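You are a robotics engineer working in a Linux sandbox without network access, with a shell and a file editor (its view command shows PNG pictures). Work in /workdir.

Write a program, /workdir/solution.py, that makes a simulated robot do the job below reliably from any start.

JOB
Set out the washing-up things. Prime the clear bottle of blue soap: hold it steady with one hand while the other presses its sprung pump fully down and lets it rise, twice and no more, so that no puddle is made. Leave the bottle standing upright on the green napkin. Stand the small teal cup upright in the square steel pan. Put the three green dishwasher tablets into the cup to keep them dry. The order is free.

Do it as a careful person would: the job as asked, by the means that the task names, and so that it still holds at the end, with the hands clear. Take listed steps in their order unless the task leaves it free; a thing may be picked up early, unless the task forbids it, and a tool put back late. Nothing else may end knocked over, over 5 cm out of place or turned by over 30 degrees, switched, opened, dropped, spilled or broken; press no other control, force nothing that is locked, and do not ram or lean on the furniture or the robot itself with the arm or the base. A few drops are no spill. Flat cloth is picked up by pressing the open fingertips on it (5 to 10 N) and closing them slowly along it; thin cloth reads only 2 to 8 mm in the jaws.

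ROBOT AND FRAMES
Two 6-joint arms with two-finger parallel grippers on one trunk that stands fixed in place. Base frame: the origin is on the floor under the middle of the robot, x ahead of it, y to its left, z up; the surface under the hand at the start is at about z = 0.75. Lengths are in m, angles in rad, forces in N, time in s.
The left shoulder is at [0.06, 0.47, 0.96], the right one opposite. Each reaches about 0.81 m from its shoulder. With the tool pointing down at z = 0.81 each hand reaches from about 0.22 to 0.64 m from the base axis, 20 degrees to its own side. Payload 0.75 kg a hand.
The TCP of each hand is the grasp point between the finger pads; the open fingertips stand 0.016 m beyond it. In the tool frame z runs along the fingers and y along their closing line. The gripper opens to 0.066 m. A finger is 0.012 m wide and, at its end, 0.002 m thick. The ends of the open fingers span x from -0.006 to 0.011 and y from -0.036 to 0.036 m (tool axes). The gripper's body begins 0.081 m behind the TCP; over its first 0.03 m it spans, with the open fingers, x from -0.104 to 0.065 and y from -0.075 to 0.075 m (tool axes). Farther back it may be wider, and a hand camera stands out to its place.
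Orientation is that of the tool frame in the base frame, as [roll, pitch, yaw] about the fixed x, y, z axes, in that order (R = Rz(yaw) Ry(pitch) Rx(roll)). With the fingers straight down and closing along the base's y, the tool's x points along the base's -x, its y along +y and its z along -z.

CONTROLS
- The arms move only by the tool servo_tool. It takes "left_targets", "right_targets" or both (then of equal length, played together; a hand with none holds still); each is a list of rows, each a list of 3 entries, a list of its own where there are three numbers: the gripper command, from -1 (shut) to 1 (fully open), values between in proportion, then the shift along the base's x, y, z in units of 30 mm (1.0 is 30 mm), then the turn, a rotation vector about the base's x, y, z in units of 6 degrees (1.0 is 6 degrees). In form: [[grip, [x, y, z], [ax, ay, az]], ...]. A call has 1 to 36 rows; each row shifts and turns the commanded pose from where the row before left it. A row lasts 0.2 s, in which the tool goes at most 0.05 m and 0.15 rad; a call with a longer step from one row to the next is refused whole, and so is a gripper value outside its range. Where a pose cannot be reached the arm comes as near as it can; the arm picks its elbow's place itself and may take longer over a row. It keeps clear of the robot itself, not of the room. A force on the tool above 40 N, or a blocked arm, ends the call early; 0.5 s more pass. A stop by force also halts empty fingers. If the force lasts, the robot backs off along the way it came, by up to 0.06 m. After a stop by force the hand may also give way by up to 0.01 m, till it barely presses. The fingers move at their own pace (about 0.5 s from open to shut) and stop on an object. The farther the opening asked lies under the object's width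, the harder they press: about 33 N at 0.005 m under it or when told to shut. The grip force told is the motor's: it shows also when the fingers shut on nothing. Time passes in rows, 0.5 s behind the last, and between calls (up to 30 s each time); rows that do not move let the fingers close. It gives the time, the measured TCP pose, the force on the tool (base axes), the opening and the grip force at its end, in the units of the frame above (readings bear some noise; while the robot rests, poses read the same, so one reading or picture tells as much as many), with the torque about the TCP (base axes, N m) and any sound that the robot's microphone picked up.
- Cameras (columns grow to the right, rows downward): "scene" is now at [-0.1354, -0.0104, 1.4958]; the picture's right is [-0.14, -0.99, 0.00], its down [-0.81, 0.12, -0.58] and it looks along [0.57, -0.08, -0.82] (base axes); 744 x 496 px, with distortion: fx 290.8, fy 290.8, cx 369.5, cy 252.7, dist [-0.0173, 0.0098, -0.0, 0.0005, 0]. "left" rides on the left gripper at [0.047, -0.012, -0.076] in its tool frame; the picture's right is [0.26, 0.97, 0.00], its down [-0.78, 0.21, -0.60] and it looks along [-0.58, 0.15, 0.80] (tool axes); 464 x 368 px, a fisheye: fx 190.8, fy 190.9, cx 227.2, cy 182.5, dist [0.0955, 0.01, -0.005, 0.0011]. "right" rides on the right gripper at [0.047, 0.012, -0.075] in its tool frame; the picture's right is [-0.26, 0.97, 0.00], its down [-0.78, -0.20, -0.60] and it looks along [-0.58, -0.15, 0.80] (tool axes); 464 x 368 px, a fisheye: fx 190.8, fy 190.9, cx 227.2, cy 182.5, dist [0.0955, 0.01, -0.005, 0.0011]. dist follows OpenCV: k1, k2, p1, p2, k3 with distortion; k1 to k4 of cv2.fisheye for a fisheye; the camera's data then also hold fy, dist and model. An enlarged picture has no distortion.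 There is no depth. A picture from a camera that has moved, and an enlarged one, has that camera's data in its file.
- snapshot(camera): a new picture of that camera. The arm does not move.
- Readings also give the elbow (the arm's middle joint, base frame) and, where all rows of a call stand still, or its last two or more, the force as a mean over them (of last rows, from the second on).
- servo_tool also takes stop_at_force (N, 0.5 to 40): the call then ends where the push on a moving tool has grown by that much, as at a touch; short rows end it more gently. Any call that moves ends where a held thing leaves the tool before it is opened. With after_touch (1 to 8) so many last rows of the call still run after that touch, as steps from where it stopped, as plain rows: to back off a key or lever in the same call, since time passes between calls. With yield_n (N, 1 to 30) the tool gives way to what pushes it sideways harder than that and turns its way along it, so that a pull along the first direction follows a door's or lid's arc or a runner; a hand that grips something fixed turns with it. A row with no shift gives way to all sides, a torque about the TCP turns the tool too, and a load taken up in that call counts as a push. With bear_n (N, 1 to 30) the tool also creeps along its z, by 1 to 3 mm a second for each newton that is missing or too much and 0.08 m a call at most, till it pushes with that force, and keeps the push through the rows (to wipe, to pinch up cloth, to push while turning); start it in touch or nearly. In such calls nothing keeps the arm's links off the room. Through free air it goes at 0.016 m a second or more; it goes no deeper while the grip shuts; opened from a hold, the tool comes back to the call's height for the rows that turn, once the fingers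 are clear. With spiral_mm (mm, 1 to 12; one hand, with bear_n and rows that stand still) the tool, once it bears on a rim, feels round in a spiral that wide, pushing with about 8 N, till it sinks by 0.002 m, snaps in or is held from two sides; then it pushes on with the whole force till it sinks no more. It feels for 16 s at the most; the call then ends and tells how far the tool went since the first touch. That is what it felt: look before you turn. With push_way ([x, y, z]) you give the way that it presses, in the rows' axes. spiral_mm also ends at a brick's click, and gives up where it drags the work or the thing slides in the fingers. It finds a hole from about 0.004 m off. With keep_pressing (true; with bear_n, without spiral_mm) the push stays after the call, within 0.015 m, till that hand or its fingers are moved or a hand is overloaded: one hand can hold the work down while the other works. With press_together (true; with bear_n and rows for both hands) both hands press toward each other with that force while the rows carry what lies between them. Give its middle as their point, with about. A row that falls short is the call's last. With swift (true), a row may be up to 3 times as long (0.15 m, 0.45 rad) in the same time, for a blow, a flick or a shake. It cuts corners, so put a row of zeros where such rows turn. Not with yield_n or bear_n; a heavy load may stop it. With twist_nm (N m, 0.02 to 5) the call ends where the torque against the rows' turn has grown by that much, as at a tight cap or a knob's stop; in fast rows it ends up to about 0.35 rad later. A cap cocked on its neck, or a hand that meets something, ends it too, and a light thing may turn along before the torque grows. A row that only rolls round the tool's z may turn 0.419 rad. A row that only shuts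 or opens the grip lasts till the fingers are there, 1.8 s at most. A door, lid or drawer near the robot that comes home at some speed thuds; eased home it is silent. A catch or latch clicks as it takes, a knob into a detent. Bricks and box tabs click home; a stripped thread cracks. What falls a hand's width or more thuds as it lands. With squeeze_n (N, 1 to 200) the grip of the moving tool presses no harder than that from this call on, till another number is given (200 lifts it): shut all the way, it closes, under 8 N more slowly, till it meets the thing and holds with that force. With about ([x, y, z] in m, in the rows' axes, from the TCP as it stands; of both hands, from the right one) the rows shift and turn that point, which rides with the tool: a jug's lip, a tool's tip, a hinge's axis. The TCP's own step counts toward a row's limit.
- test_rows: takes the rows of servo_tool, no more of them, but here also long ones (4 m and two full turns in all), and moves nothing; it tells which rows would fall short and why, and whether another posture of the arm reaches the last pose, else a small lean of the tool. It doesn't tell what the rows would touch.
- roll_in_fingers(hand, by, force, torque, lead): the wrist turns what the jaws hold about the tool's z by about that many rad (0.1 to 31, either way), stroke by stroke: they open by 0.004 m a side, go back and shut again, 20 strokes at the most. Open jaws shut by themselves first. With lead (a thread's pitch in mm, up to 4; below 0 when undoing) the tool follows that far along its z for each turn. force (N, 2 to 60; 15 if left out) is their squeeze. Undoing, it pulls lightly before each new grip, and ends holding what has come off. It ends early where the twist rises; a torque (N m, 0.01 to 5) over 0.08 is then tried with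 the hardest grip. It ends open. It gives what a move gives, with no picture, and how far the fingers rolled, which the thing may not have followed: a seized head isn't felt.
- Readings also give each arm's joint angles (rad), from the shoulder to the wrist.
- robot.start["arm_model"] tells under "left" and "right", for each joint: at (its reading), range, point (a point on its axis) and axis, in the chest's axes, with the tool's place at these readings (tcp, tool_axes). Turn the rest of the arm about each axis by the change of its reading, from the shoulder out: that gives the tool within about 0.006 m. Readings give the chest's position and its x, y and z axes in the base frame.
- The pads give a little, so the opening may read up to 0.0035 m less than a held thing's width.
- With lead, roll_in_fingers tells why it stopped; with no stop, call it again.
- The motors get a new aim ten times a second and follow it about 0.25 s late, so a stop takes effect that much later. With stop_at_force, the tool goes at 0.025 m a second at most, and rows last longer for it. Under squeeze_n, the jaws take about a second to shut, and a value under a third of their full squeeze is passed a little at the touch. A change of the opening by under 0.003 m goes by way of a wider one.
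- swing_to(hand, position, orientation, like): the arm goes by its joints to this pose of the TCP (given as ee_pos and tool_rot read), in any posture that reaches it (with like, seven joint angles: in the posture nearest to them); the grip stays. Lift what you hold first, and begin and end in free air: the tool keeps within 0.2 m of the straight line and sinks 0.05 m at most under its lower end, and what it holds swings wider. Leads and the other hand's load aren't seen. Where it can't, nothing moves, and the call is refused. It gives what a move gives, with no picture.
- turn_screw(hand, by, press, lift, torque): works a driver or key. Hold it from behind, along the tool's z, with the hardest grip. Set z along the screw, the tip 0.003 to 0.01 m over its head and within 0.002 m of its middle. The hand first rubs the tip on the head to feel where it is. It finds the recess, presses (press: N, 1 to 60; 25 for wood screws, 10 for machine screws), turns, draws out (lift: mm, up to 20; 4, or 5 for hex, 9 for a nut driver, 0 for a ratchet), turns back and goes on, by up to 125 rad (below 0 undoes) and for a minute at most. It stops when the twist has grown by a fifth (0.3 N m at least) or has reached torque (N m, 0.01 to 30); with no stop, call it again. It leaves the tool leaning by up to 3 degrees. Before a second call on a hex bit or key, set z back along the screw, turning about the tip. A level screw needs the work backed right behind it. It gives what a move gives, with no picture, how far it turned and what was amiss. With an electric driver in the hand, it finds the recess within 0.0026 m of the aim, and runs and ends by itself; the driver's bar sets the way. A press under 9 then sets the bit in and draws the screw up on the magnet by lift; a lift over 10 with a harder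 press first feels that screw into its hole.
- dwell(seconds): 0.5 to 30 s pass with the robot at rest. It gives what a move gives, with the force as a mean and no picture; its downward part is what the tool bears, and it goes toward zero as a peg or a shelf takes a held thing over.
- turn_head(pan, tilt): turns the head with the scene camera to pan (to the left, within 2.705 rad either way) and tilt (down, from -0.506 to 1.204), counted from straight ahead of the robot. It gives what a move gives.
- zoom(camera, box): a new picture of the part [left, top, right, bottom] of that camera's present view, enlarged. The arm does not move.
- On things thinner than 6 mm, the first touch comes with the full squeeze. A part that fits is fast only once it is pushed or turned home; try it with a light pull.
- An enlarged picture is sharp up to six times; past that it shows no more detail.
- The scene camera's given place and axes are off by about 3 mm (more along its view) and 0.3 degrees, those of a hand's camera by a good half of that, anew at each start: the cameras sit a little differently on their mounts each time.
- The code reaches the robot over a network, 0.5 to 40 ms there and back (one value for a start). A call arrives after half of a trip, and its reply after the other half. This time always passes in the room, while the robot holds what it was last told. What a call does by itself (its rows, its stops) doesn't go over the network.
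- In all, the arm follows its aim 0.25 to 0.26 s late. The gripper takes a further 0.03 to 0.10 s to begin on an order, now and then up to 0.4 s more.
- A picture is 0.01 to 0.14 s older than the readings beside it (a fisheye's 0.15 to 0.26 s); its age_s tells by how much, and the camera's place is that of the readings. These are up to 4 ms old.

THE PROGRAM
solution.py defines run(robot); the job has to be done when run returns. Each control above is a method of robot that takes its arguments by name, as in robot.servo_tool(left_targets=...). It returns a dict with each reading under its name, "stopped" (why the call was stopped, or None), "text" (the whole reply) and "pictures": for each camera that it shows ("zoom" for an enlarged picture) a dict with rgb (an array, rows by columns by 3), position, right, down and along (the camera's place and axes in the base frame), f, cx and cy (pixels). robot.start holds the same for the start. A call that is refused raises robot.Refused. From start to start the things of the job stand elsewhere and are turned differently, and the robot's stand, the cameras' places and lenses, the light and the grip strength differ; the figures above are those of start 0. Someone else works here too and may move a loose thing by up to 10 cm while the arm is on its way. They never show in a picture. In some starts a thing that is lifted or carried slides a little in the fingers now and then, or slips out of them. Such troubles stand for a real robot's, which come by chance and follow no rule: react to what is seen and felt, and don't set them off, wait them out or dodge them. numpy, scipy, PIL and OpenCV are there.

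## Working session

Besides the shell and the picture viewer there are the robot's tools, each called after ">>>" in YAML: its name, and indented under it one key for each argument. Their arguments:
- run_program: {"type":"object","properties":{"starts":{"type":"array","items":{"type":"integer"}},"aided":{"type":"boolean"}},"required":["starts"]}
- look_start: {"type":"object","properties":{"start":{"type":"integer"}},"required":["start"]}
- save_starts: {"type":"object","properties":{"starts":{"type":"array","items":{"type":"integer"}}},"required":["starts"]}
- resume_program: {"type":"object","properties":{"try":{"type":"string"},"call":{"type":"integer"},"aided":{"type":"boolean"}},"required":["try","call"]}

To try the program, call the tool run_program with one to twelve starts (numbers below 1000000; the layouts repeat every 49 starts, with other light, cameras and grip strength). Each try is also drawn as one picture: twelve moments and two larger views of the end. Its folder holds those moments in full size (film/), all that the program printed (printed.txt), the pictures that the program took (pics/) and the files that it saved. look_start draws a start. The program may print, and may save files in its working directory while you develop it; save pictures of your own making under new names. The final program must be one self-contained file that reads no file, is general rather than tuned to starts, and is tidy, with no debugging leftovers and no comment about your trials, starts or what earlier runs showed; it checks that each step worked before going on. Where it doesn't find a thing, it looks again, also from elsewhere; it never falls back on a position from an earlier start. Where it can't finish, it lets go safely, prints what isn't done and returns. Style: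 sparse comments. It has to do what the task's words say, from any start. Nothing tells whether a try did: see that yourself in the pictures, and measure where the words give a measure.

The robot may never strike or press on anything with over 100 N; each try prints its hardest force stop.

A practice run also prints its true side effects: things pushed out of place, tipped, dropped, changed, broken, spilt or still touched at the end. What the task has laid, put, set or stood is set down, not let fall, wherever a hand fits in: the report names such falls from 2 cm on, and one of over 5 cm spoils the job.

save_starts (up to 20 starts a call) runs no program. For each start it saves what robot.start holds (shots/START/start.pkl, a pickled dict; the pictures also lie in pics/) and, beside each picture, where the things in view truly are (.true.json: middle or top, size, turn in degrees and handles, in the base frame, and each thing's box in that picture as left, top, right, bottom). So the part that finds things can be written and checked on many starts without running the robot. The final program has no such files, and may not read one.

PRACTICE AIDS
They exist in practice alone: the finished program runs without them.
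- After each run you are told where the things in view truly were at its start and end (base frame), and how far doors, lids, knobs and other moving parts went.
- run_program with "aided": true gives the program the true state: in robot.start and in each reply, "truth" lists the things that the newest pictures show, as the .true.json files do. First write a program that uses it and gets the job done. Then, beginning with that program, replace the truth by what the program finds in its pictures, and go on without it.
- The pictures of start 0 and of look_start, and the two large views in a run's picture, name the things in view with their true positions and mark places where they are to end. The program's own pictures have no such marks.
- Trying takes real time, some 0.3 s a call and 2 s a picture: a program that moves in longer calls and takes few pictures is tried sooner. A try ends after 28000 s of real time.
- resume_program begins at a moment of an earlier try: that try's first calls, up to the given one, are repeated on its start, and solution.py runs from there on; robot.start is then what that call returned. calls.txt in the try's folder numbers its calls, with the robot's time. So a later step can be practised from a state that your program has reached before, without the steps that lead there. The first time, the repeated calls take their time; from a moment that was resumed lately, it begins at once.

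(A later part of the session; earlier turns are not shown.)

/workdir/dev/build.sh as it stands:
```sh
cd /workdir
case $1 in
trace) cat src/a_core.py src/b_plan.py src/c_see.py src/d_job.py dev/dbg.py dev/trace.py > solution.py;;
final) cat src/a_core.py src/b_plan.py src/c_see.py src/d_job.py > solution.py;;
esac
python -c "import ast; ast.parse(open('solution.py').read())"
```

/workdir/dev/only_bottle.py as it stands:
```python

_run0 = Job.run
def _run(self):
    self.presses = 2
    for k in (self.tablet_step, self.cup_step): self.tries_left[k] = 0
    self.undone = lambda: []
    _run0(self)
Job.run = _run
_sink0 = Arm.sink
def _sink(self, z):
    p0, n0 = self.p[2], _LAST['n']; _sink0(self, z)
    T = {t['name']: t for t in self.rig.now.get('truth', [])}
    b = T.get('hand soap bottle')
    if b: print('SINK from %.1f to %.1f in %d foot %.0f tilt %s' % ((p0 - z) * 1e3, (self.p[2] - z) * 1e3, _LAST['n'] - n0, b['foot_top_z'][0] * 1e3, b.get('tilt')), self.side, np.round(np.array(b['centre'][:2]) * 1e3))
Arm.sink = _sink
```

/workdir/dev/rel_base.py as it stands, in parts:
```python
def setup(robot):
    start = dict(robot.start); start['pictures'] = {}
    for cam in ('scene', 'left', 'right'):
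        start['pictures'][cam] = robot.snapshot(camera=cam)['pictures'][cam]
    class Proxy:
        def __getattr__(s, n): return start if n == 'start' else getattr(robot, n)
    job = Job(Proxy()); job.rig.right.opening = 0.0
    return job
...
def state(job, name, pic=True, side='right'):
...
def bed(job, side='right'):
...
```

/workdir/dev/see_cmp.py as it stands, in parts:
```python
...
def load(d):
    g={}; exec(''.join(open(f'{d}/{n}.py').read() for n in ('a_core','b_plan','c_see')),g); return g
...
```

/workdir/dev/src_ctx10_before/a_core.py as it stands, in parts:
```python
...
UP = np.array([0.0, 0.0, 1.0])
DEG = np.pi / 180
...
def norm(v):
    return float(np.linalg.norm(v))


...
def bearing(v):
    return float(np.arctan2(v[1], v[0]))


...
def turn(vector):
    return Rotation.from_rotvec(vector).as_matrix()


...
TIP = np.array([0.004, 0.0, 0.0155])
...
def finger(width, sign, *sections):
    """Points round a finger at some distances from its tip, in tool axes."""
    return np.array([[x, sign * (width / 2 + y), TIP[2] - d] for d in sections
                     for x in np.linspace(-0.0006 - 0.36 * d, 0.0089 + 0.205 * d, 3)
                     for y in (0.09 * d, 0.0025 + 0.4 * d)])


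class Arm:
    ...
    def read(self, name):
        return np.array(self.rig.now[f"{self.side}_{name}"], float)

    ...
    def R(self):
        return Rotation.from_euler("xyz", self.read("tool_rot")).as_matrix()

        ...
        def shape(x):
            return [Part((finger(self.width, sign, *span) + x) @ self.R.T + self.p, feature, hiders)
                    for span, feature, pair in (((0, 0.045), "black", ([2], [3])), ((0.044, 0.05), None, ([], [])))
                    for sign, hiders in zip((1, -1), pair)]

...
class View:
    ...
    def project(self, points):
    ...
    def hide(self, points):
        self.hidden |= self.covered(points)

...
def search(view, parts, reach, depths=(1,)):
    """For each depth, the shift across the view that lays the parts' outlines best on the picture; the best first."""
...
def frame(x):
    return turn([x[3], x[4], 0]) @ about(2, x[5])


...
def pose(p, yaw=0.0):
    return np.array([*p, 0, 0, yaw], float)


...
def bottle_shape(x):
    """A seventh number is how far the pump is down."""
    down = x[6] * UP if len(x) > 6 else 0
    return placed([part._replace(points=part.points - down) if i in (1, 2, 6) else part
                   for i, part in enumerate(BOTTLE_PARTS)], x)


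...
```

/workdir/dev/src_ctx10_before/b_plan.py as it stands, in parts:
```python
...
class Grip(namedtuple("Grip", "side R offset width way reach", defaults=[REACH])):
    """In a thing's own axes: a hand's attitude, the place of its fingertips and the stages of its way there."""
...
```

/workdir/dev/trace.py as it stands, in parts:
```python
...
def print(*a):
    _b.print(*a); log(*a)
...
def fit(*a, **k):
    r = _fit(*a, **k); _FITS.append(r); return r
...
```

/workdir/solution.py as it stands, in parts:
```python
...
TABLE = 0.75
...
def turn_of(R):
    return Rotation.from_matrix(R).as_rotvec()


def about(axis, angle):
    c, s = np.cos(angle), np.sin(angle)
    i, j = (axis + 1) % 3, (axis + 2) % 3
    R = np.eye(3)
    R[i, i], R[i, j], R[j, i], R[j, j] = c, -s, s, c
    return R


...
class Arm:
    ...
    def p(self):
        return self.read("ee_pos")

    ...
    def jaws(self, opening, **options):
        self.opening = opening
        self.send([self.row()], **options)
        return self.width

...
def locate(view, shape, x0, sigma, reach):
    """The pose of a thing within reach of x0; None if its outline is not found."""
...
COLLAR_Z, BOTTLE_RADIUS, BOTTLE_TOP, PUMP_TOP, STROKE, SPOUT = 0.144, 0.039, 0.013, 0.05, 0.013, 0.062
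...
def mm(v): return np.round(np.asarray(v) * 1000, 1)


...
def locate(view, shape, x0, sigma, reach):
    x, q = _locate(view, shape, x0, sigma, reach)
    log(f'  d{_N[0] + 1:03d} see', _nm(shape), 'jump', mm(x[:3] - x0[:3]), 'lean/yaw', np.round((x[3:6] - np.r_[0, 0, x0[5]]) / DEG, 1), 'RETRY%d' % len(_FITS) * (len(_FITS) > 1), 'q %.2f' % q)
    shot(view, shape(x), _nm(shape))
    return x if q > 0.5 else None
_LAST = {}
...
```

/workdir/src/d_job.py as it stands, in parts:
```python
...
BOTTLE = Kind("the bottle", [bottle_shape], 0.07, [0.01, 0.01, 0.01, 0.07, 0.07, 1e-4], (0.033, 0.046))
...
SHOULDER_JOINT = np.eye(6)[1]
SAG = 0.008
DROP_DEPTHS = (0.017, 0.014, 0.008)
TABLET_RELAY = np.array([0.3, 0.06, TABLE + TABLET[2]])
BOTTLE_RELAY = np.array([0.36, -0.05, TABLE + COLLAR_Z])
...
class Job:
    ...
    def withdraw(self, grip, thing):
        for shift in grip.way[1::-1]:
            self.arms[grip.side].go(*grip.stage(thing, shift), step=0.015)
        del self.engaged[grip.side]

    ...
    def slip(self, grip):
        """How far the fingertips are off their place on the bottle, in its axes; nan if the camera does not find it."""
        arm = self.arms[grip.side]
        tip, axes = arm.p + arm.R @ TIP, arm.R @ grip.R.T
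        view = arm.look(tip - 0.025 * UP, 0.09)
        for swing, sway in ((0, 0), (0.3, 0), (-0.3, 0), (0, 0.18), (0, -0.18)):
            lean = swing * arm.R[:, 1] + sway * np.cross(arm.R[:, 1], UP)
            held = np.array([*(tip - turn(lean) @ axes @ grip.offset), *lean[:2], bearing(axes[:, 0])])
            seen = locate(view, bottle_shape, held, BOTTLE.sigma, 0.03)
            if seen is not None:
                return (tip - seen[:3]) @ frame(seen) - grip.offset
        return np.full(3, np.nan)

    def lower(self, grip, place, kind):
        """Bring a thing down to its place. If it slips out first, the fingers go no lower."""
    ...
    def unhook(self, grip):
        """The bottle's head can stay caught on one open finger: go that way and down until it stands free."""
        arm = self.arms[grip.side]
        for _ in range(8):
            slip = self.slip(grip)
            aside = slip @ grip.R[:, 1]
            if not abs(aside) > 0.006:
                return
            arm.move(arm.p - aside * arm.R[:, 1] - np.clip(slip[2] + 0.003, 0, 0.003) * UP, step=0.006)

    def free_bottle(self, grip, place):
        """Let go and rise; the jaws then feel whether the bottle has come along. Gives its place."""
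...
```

```bash
cd /workdir && cat > dev/t_slip.py <<'E'
import sys, glob, pickle, time, numpy as np, cv2
src = ''.join(open(f'src/{n}.py').read() for n in ('a_core', 'b_plan', 'c_see', 'd_job'))
exec(src)
np.set_printoptions(precision=1, suppress=True, linewidth=200)
def top_shape(x):
    parts = bottle_shape(x); parts[3] = parts[3]._replace(feature=None); return parts
def mk(d):
    view = View(d['pic']); view.position = view.position - d['R'] @ d['mount']
    for sign in (-1, 1): view.hide(finger(d['width'], sign, 0, 0.06) @ d['R'].T + d['p'])
    return view
def loc(view, shape, x0, sigma, reach):
    steps = int(np.clip(reach / norm(x0[:3] - view.position) / 0.04, 2, 5)); best = (x0, 0)
    for shift in search(view, shape(x0), reach, 1 + 0.05 * np.arange(-steps, steps + 1)):
        x, q = fit(view, shape, x0 + pose(shift), sigma)
        if q > best[1]: best = (x, q)
        if q > 0.5: break
    return best
ims = []
for f in sorted(sum((glob.glob(a + '/slip*.pkl') for a in sys.argv[1:]), [])):
    d = pickle.load(open(f, 'rb')); grip = Grip(*d['grip']); view = mk(d)
    tip, axes = d['p'] + d['R'] @ TIP, d['R'] @ grip.R.T
    held = np.array([*(tip - axes @ grip.offset), 0, 0, bearing(axes[:, 0])])
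    b = [t for t in d['truth'] if t['name'] == 'hand soap bottle']
    out = f'{f[5:]} {d["result"] * 1e3} tilt {b and b[0].get("tilt")}'
    x, q = loc(view, top_shape, held, [0.01, 0.01, 0.01, 0.15, 0.15, 1e-4], 0.03)
    print(out, '| top', ((tip - x[:3]) @ frame(x) - grip.offset) * 1e3, x[3:5] / DEG, 'q %.2f' % q)
    im = np.uint8(view.rgb[:, :, ::-1]).copy()
    for part in bottle_shape(x):
        hull = cv2.convexHull(view.project(part.points).astype(np.float32))[:, 0]
        cv2.polylines(im, [np.round(hull * 16).astype(np.int32)], True, (0, 0, 255) if part.feature else (0, 255, 255), 1, cv2.LINE_AA, 4)
    ims.append(cv2.resize(im, (450, 400)))
ims = ims[:12]; ims += [ims[0] * 0] * (-len(ims) % 4)
cv2.imwrite('/tmp/a.png', np.vstack([np.hstack(ims[i:i + 4]) for i in range(0, len(ims), 4)]))
E
python dev/t_slip.py runs/090* runs/091* runs/092*
```

```text
090_start4040/slip003.pkl [2.5 4.4 2.4] tilt 0 | top [2.2 4.4 2. ] [-4.2 -1.1] q 0.75
091_start4040/slip003.pkl [1.9 0.  2.1] tilt 9 | top [1.7 0.2 1.7] [-3.   8.3] q 0.84
091_start4040/slip015.pkl [ 6.8 11.3  8.4] tilt 3 | top [ 6.6 11.5  7.9] [-2.  13.7] q 0.90
091_start4040/slip017.pkl [ 7.1 11.3  6.7] tilt 22 | top [ 6.9 11.5  6.1] [-2.3 10.6] q 0.81
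091_start4040/slip019.pkl [nan nan nan] tilt 10 | top [ -2.4  20.8 -20.7] [ 0.  -4.2] q 0.35
092_start3100/slip003.pkl [nan nan nan] tilt 17 | top [-15.9   9.7   7. ] [-7.9 -9.2] q 0.40
092_start3100/slip007.pkl [nan nan nan] tilt 14 | top [-11.   14.6  -1.3] [ 4.  -5.5] q 0.29
```

View /tmp/a.png

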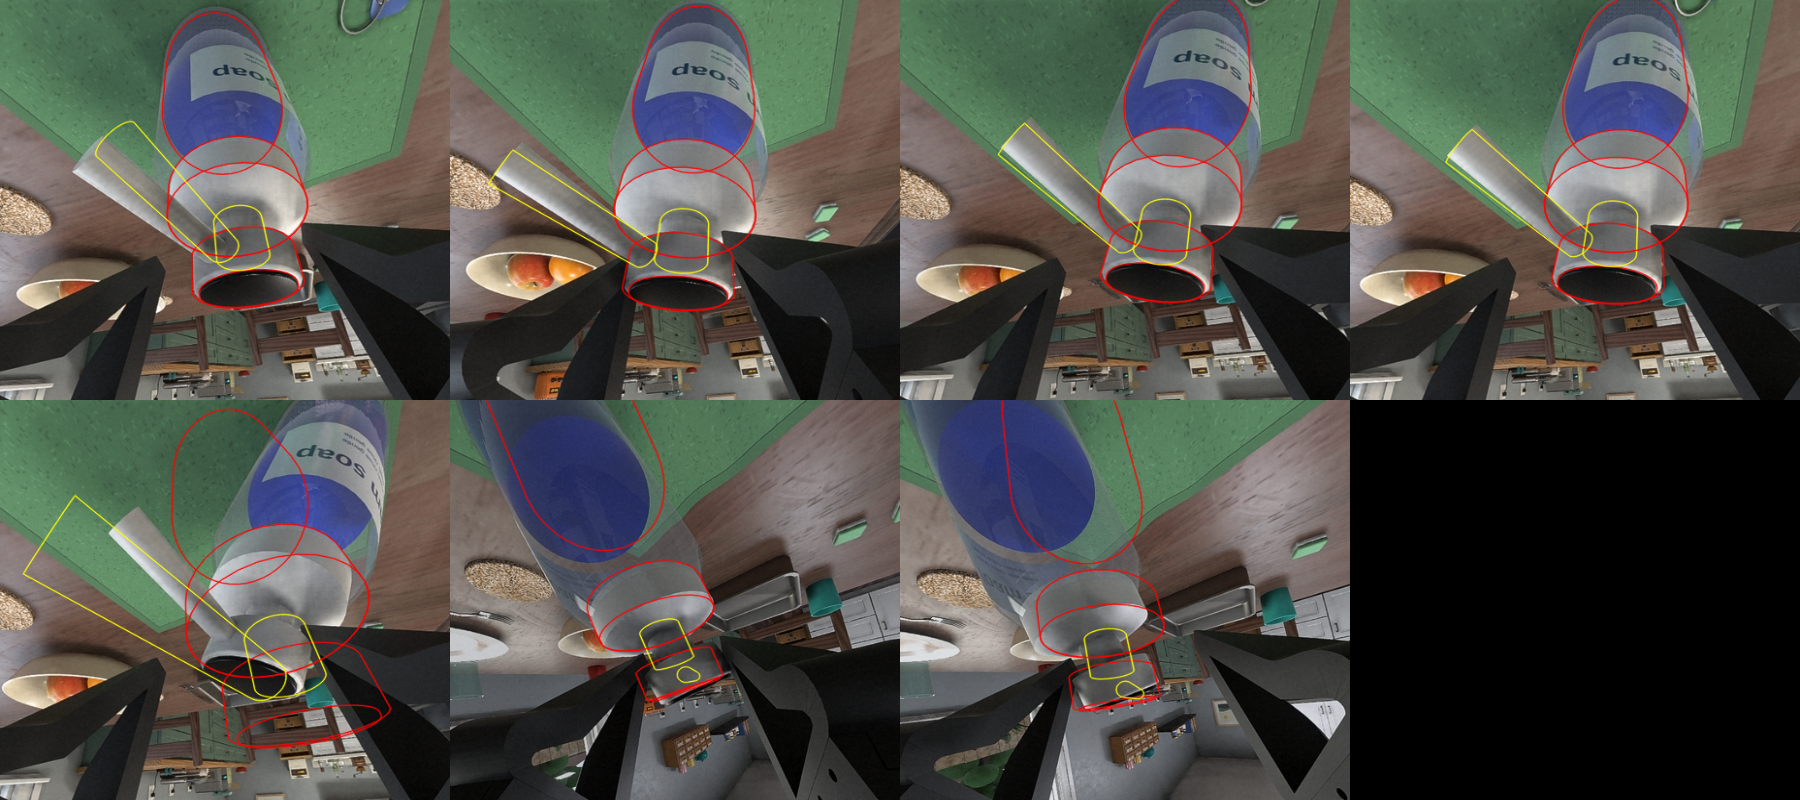

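```bash
cd /workdir && cat > dev/t_slip2.py <<'E'
import sys
exec(open('dev/t_slip.py').read().split('ims = []')[0])
for f in ('runs/091_start4040/slip019.pkl', 'runs/092_start3100/slip003.pkl', 'runs/092_start3100/slip007.pkl', 'runs/091_start4040/slip015.pkl'):
    d = pickle.load(open(f, 'rb')); grip = Grip(*d['grip']); view = mk(d)
    tip, axes = d['p'] + d['R'] @ TIP, d['R'] @ grip.R.T
    print(f)
    for sig in (0.07, 0.15):
      for swing in (-0.15, 0, 0.15):
        row = []
        for sway in (-0.3, -0.2, -0.1, 0, 0.1, 0.2, 0.3):
            lean = swing * d['R'][:, 1] + sway * np.cross(d['R'][:, 1], UP)
            held = np.array([*(tip - turn(lean) @ axes @ grip.offset), *lean[:2], bearing(axes[:, 0])])
            x, q = loc(view, bottle_shape, held, [0.01, 0.01, 0.01, sig, sig, 1e-4], 0.03)
            l = np.r_[x[3:5], 0]
            row.append('%.2f(%3.0f %3.0f)' % (q, l @ d['R'][:, 1] / DEG, l @ np.cross(d['R'][:, 1], UP) / DEG))
        print(sig, swing, *row)
E
time python dev/t_slip2.py
```

```text
runs/091_start4040/slip019.pkl
0.07 -0.15 0.30( -8 -18) 0.25(-10 -13) 0.29( -9  -4) 0.27(-11   4) 0.31( -9   8) 0.32(-10  13) 0.33( -8  17)
0.07 0 0.18( -1 -17) 0.22( -4 -11) 0.25(  0  -6) 0.23(  0  -3) 0.25( -0   8) 0.33( -1  13) 0.88(  2  21)
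0.07 0.15 0.22( 12 -17) 0.19( 10 -12) 0.21(  7  -4) 0.21(  8   2) 0.27(  6   8) 0.37(  3  16) 0.75(  3  21)
0.15 -0.15 0.30( -9 -18) 0.26( -9 -12) 0.29( -9  -4) 0.27(-11   4) 0.31( -9   8) 0.31(-10  13) 0.33( -8  17)
0.15 0 0.18(  3 -13) 0.22( -5 -11) 0.25(  0  -6) 0.24( -2   3) 0.27( -2   7) 0.36(  0  15) 0.88(  2  21)
0.15 0.15 0.24( 12 -17) 0.19( 10 -12) 0.21(  7  -4) 0.22(  8   3) 0.30(  5   9) 0.37(  2  16) 0.80(  2  21)
runs/092_start3100/slip003.pkl
0.07 -0.15 0.31( -5 -19) 0.31( -9 -13) 0.23( -8  -8) 0.22( -8  -2) 0.22( -9   5) 0.17( -9  10) 0.17( -9  20)
0.07 0 0.80(  3 -18) 0.54(  3 -16) 0.29( -1  -9) 0.21( -1  -1) 0.20(  3   4) 0.20(  5  12) 0.20(  2  12)
0.07 0.15 0.79(  3 -18) 0.59(  4 -17) 0.27(  8  -8) 0.26(  8  -1) 0.25(  9   7) 0.24( 10  10) 0.23( 10  11)
0.15 -0.15 0.34( -5 -19) 0.32( -9 -13) 0.23( -7  -9) 0.23( -8  -3) 0.22( -9   5) 0.18(-11   8) 0.20(-12   9)
0.15 0 0.79(  3 -18) 0.57(  3 -16) 0.30( -1  -9) 0.21( -1  -1) 0.21(  3   4) 0.20(  5  12) 0.20(  2  12)
0.15 0.15 0.80(  3 -18) 0.65(  4 -17) 0.27(  8  -9) 0.26(  8  -1) 0.25( 10   9) 0.24( 10   9) 0.23( 10  10)
runs/092_start3100/slip007.pkl
0.07 -0.15 0.34( -5 -17) 0.30( -8 -12) 0.21( -6  -8) 0.19(-11  -1) 0.18( -9   3) 0.17(-10  14) 0.16(-10  19)
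0.07 0 0.77(  5 -14) 0.65(  4 -14) 0.46(  2 -10) 0.19( -2   2) 0.22( -3   4) 0.17(  1  11) 0.18(  0  19)
0.07 0.15 0.77(  5 -14) 0.77(  5 -14) 0.47(  5 -10) 0.26(  5  -2) 0.22(  7   7) 0.18(  8  10) 0.21(  7  17)
0.15 -0.15 0.35( -5 -17) 0.30( -7 -12) 0.21( -7  -9) 0.19( -8  -3) 0.18( -9   3) 0.17( -9   6) 0.17(-13  17)
0.15 0 0.77(  5 -14) 0.68(  4 -14) 0.46(  2 -11) 0.20( -2   2) 0.22( -4   4) 0.16(  1  11) 0.17(  0  19)
0.15 0.15 0.77(  5 -14) 0.77(  5 -14) 0.49(  5 -10) 0.28(  5  -2) 0.22(  7   5) 0.21( 13   9) 0.22(  8  17)
runs/091_start4040/slip015.pkl
0.07 -0.15 0.35(-11 -18) 0.34(-10  -8) 0.23( -9  -1) 0.31(-10   2) 0.32( -8   5) 0.36( -9  12) 0.35( -8  18)
0.07 0 0.23( -1 -19) 0.24(  2 -13) 0.27(  2  -6) 0.26( -1   3) 0.42(  1  10) 0.88(  2  14) 0.73(  2  14)
0.07 0.15 0.19(  9 -16) 0.21( 10 -10) 0.23(  9  -5) 0.27(  6   4) 0.45(  3  10) 0.78(  3  14) 0.79(  3  14)
0.15 -0.15 0.33(-11 -18) 0.33(-11  -8) 0.24( -9  -1) 0.31(-10   2) 0.32( -8   5) 0.36( -9  12) 0.36( -8  18)
0.15 0 0.23( -1 -19) 0.25(  2 -13) 0.28(  0  -6) 0.26( -1   3) 0.49(  1  11) 0.88(  2  14) 0.80(  2  14)
0.15 0.15 0.20(  9 -13) 0.21( 10 -10) 0.23(  9  -5) 0.28(  4   6) 0.46(  3  11) 0.77(  3  14) 0.80(  3  14)
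real	1m44.099s
user	1m43.762s
sys	0m0.504s
```

```bash
cd /workdir && python - <<'E'
s=open('src/d_job.py').read()
old=s[s.index('        for swing, sway in ((0, 0)'):s.index('            seen = locate(view, bottle_shape, held')]
new='''        for swing, sway in LEANS:
            leaning = turn(swing * arm.R[:, 1] + sway * np.cross(arm.R[:, 1], UP)) @ axes
            yaw = bearing(leaning[:, 0])
            held = np.array([*(tip - leaning @ grip.offset), *turn_of(leaning @ about(2, -yaw))[:2], yaw])
'''
s=s.replace(old,new)
s=s.replace("SAG = 0.008\n","SAG = 0.008\nLEANS = sorted(product((0, 0.15, -0.15, 0.3, -0.3), (0, 0.12, -0.12, 0.24, -0.24)), key=norm)[:19]\n")
s=s.replace("np.clip(slip[2] + 0.003, 0, 0.003)","np.clip(slip[2] + 0.004, 0, 0.003)")
open('src/d_job.py','w').write(s)
import numpy as np
from itertools import product
print(sorted(product((0, 0.15, -0.15, 0.3, -0.3), (0, 0.12, -0.12, 0.24, -0.24)), key=np.linalg.norm))
E
cat > dev/x1.py <<'E'

def run(robot):
    job = setup(robot); arm = job.rig.right; arm.opening = 0.06 if arm.width > 0.05 else 0.0
    grip, place = bed(job)
    if arm.p[2] > 0.935:
        place[2] = TABLE + COLLAR_Z + DZ
        arm.jaws(0.0); job.lower(grip, place, BOTTLE)
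    place = job.free_bottle(grip, place)
    job.withdraw(grip, place)
    state(job, 'end')
    print(''.join(l[:150].rstrip() + '\n' for l in open('trace.txt').readlines() if 'SLIDE' in l or 'jaws' in l)[:5000])
DZ = -0.010
E
sh dev/build.sh trace && cat dev/rel_base.py dev/x1.py >> solution.py
```

```text
[(0, 0), (0, 0.12), (0, -0.12), (0.15, 0), (-0.15, 0), (0.15, 0.12), (0.15, -0.12), (-0.15, 0.12), (-0.15, -0.12), (0, 0.24), (0, -0.24), (0.15, 0.24), (0.15, -0.24), (-0.15, 0.24), (-0.15, -0.24), (0.3, 0), (-0.3, 0), (0.3, 0.12), (0.3, -0.12), (-0.3, 0.12), (-0.3, -0.12), (0.3, 0.24), (0.3, -0.24), (-0.3, 0.24), (-0.3, -0.24)]
```

>>> resume_program:
  try: "085_start4040"
  call: 115
  aided: true

```text
start 4040: the program ran to its end; ended at 142 s after 17 calls; force stops 0; side effects: none; picture: runs/093_start4040/film.png
truly, at the start (base frame, m): hand soap bottle middle [0.543, 0.01, 0.828], turned -5.0 degrees; hand soap pump middle [0.543, 0.006, 0.928], slid to -0.0 (shut 0.0, open 0.013); green napkin middle [0.52, -0.21, 0.75], its own corners [[0.647, -0.041, 0.75], [0.35, -0.083, 0.75], [0.392, -0.38, 0.75], [0.689, -0.338, 0.75]], 100% lying open; brush cup middle [0.4, 0.3, 0.788], turned 180.0 degrees; cakepan top [0.55, 0.19, 0.754], turned 180.0 degrees; dishwasher tablet middle [0.417, 0.158, 0.758], turned 67.0 degrees; dishwasher tablet middle [0.314, 0.154, 0.758], turned 38.0 degrees; dishwasher tablet middle [0.321, 0.076, 0.758], turned -99.0 degrees; bunch of keys middle [0.4, -0.23, 0.754], turned -150.0 degrees; cake pan middle [0.55, 0.19, 0.772], turned 180.0 degrees
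truly, at the end (base frame, m): hand soap bottle middle [0.488, -0.203, 0.829], turned 20.0 degrees; hand soap pump middle [0.49, -0.206, 0.929], slid to -0.0 (shut 0.0, open 0.013); green napkin middle [0.519, -0.21, 0.75], its own corners [[0.647, -0.041, 0.75], [0.351, -0.083, 0.75], [0.392, -0.379, 0.75], [0.689, -0.338, 0.75]], 100% lying open; brush cup middle [0.4, 0.3, 0.788], turned 180.0 degrees; cakepan top [0.55, 0.19, 0.754], turned 180.0 degrees; dishwasher tablet middle [0.417, 0.158, 0.758], turned 67.0 degrees; dishwasher tablet middle [0.314, 0.154, 0.758], turned 38.0 degrees; dishwasher tablet middle [0.321, 0.076, 0.758], turned -99.0 degrees; bunch of keys middle [0.4, -0.23, 0.754], turned -150.0 degrees; cork coaster middle [0.8, -0.17, 0.753], turned 180.0 degrees; orange middle [0.784, 0.021, 0.793], turned -180.0 degrees
truly, parts that move: hand soap pump slides from 0 (shut) to 13 (open) mm: -0 at the start, -0 to -0 on the way, -0 at the end
yaw -71.0 pitch 65.70215902262329
end p [ 488.3 -208.3 1016.4] w 0.0 F [ 0.   0.9 -8. ] ('bot', [0.488, -0.203, 0.829], [0.75, 0.907], 0) ([0.49, -0.206, 0.929], -0.0)
 r jaws[0.066] c2 p [ 517.  -207.8  923.4] w 65.9 g 0.0 F [-15.6  -6.5  -2.4] | bot 503 -206 750 t3; pump 0.0; nap 519 -210 1.00; cup 400 300 750 t0;
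  SLIDE [ 5.2 11.   1.4] c3 z 923.4 w 65.9 |
  SLIDE [ 5.2 10.4 -4. ] c5 z 918.1 w 65.9 | bot 498 -204 750 t1
  SLIDE [ 4.5  6.1 -5. ] c7 z 918.1 w 65.9 | bot 493 -204 750 t3
  SLIDE [ 3.9  2.9 -5.7] c9 z 918.3 w 65.9 | bot 490 -203 749 t4
 r jaws[0.0] c11 p [ 486.2 -207.   976.2] w 0.0 g 25.2 F [-0.7  0.9 -8.7] |
```

>>> resume_program:
  try: "085_start4040"
  call: 116
  aided: true

```text
start 4040: the program ran to its end; ended at 155 s after 32 calls; force stops 0; side effects: none; picture: runs/094_start4040/film.png
truly, at the start (base frame, m): hand soap bottle middle [0.543, 0.01, 0.828], turned -5.0 degrees; hand soap pump middle [0.543, 0.006, 0.928], slid to -0.0 (shut 0.0, open 0.013); green napkin middle [0.52, -0.21, 0.75], its own corners [[0.647, -0.041, 0.75], [0.35, -0.083, 0.75], [0.392, -0.38, 0.75], [0.689, -0.338, 0.75]], 100% lying open; brush cup middle [0.4, 0.3, 0.788], turned 180.0 degrees; cakepan top [0.55, 0.19, 0.754], turned 180.0 degrees; dishwasher tablet middle [0.417, 0.158, 0.758], turned 67.0 degrees; dishwasher tablet middle [0.314, 0.154, 0.758], turned 38.0 degrees; dishwasher tablet middle [0.321, 0.076, 0.758], turned -99.0 degrees; bunch of keys middle [0.4, -0.23, 0.754], turned -150.0 degrees; cake pan middle [0.55, 0.19, 0.772], turned 180.0 degrees
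truly, at the end (base frame, m): hand soap bottle middle [0.472, -0.196, 0.829], turned 26.0 degrees; hand soap pump middle [0.474, -0.2, 0.929], slid to -0.0 (shut 0.0, open 0.013); green napkin middle [0.519, -0.21, 0.75], its own corners [[0.647, -0.041, 0.75], [0.351, -0.083, 0.75], [0.392, -0.379, 0.75], [0.689, -0.338, 0.75]], 100% lying open; brush cup middle [0.4, 0.3, 0.788], turned 180.0 degrees; cakepan top [0.55, 0.19, 0.754], turned 180.0 degrees; dishwasher tablet middle [0.417, 0.158, 0.758], turned 67.0 degrees; dishwasher tablet middle [0.314, 0.154, 0.758], turned 38.0 degrees; dishwasher tablet middle [0.321, 0.076, 0.758], turned -99.0 degrees; bunch of keys middle [0.4, -0.23, 0.754], turned -150.0 degrees; cork coaster middle [0.8, -0.17, 0.753], turned 180.0 degrees; orange middle [0.784, 0.021, 0.793], turned -180.0 degrees
truly, parts that move: hand soap pump slides from 0 (shut) to 13 (open) mm: -0 at the start, -0 to -0 on the way, -0 at the end
yaw -68.0 pitch 65.61224520848909
end p [ 468.2 -200.7 1004.2] w 0.0 F [ 0.   1.5 -8.8] ('bot', [0.472, -0.196, 0.829], [0.75, 0.907], 0) ([0.474, -0.2, 0.929], -0.0)
 r jaws[0.0] c2 p [ 521.2 -203.2  969.6] w 39.7 g 33.0 F [ 4.   1.  -4.2] | bot 507 -199 791 t9; pump 0.0; nap 519 -210 1.00; cup 400 300 750 t0; tab
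  SLIDE [1.9 0.  2. ] c3 z 969.6 w 39.7 |
 r jaws[0.066] c15 p [ 518.9 -202.6  928.6] w 65.9 g 0.1 F [4.2 0.4 3.2] | bot 490 -197 747 t12; pan 550 190 750 t0
  SLIDE [ 6.8 11.4  5.9] c16 z 928.6 w 65.9 |
  SLIDE [ 6.4 11.   4.4] c18 z 926.5 w 65.9 | bot 484 -196 748 t7
  SLIDE [ 6.2 10.8  1.4] c20 z 923.4 w 65.9 | bot 478 -196 749 t3
  SLIDE [ 7.3  9.4 -0.3] c22 z 920.9 w 65.6 | bot 472 -196 750 t0
  SLIDE [ 5.1  0.3 -1.3] c24 z 919.4 w 65.6 |
 r jaws[0.0] c26 p [ 471.2 -200.2  972.4] w 0.0 g 23.7 F [10.3  4.7 -2.6] |
```

>>> resume_program:
  try: "072_start3100"
  call: 41
  aided: true

```text
start 3100: the program ran to its end; ended at 76 s after 38 calls; force stops 0; side effects: none; picture: runs/095_start3100/film.png
truly, at the start (base frame, m): hand soap bottle middle [0.5, 0.0, 0.828], turned 180.0 degrees; hand soap pump middle [0.5, 0.004, 0.928], slid to -0.0 (shut 0.0, open 0.013); green napkin middle [0.57, -0.21, 0.75], its own corners [[0.697, -0.041, 0.75], [0.4, -0.083, 0.75], [0.442, -0.38, 0.75], [0.739, -0.338, 0.75]], 100% lying open; brush cup middle [0.45, 0.3, 0.788], turned 180.0 degrees; cakepan top [0.6, 0.19, 0.754], turned 180.0 degrees; dishwasher tablet middle [0.419, 0.112, 0.758], turned 170.0 degrees; dishwasher tablet middle [0.318, 0.052, 0.758], turned 35.0 degrees; dishwasher tablet middle [0.353, 0.116, 0.758], turned 93.0 degrees; bunch of keys middle [0.45, -0.23, 0.754], turned -150.0 degrees
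truly, at the end (base frame, m): hand soap bottle middle [0.63, -0.219, 0.829], turned 173.0 degrees; hand soap pump middle [0.631, -0.215, 0.929], slid to -0.0 (shut 0.0, open 0.013); green napkin middle [0.565, -0.225, 0.751], its own corners [[0.687, -0.073, 0.75], [0.415, -0.085, 0.75], [0.433, -0.381, 0.75], [0.73, -0.349, 0.75]], 95% lying open; brush cup middle [0.45, 0.3, 0.788], turned 180.0 degrees; cakepan top [0.6, 0.19, 0.754], turned 180.0 degrees; dishwasher tablet middle [0.419, 0.112, 0.758], turned 170.0 degrees; dishwasher tablet middle [0.318, 0.052, 0.758], turned 35.0 degrees; dishwasher tablet middle [0.353, 0.116, 0.758], turned 93.0 degrees; bunch of keys middle [0.451, -0.234, 0.754], turned -151.0 degrees; cork coaster middle [0.85, -0.17, 0.753], turned 180.0 degrees; orange middle [0.834, 0.021, 0.793], turned -180.0 degrees; fruit bowl middle [0.87, 0.01, 0.788], turned 180.0 degrees; apple middle [0.906, 0.003, 0.793], turned 178.0 degrees; fork middle [0.98, -0.23, 0.756], turned 0.0 degrees
truly, parts that move: hand soap pump slides from 0 (shut) to 13 (open) mm: -0 at the start, -0 to -0 on the way, -0 at the end
yaw 71.0 pitch 41.26490132010439
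end p [ 629.2 -221.2 1004.4] w 0.0 F [-2.4  0.3 -9.6] ('bot', [0.63, -0.219, 0.829], [0.75, 0.907], 0) ([0.631, -0.215, 0.929], -0.0)
 r jaws[0.0] c2 p [ 569.2 -205.2  972.5] w 40.6 g 33.4 F [ 3.6  0.2 -4.2] | bot 599 -212 787 t17; pump 0.0; nap 565 -225 0.96; cup 450 300 750 t0; tab
  SLIDE [-13.7   7.3   4.9] c3 z 972.5 w 40.6 |
 r jaws[0.066] c21 p [ 569.7 -203.9  931.8] w 65.5 g 0.0 F [4.  0.7 5.7] | bot 608 -212 748 t15; nap 565 -225 0.95; pan 600 190 750 t0
  SLIDE [-13.8  18.8   5. ] c22 z 931.8 w 65.5 |
  SLIDE [-2.3 16.9 -0.4] c24 z 929.1 w 65.5 | bot 616 -215 748 t9
  SLIDE [-13.4  16.6  -0.9] c26 z 926.6 w 65.5 | bot 623 -216 749 t4
  SLIDE [-7.4 11.1 -4.2] c28 z 923.1 w 65.5 | bot 631 -219 750 t0
  SLIDE [-12.    5.6  -0. ] c30 z 925.3 w 65.5 | bot 630 -219 750 t0
 r jaws[0.0] c32 p [ 628.8 -222.   965.3] w 0.0 g 25.9 F [10.2  1.6 -4.2] |
```

```bash
cd /workdir && sed -i 's/np.clip(slip\[2\] + 0.004, 0, 0.003)/np.clip(slip[2] + 0.003, -0.002, 0.003)/; s/key=norm)\[:19\]/key=norm)[:17]/' src/d_job.py && cat >> dev/only_bottle.py <<'E'
_unhook0 = Job.unhook
def _unhook(self, grip):
    n0 = _LAST['n']; arm = self.arms[grip.side]; p0 = arm.p; _unhook0(self, grip)
    T = {t['name']: t for t in self.rig.now.get('truth', [])}
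    b = T.get('hand soap bottle')
    print('UNHOOK calls', _LAST['n'] - n0, 'moved', mm(arm.p - p0), b and (b['foot_top_z'][0], b.get('tilt')))
Job.unhook = _unhook
E
sh dev/build.sh trace && cat dev/only_bottle.py >> solution.py && echo "SAG = 0.013" >> solution.py
```

```text
(no output)
```

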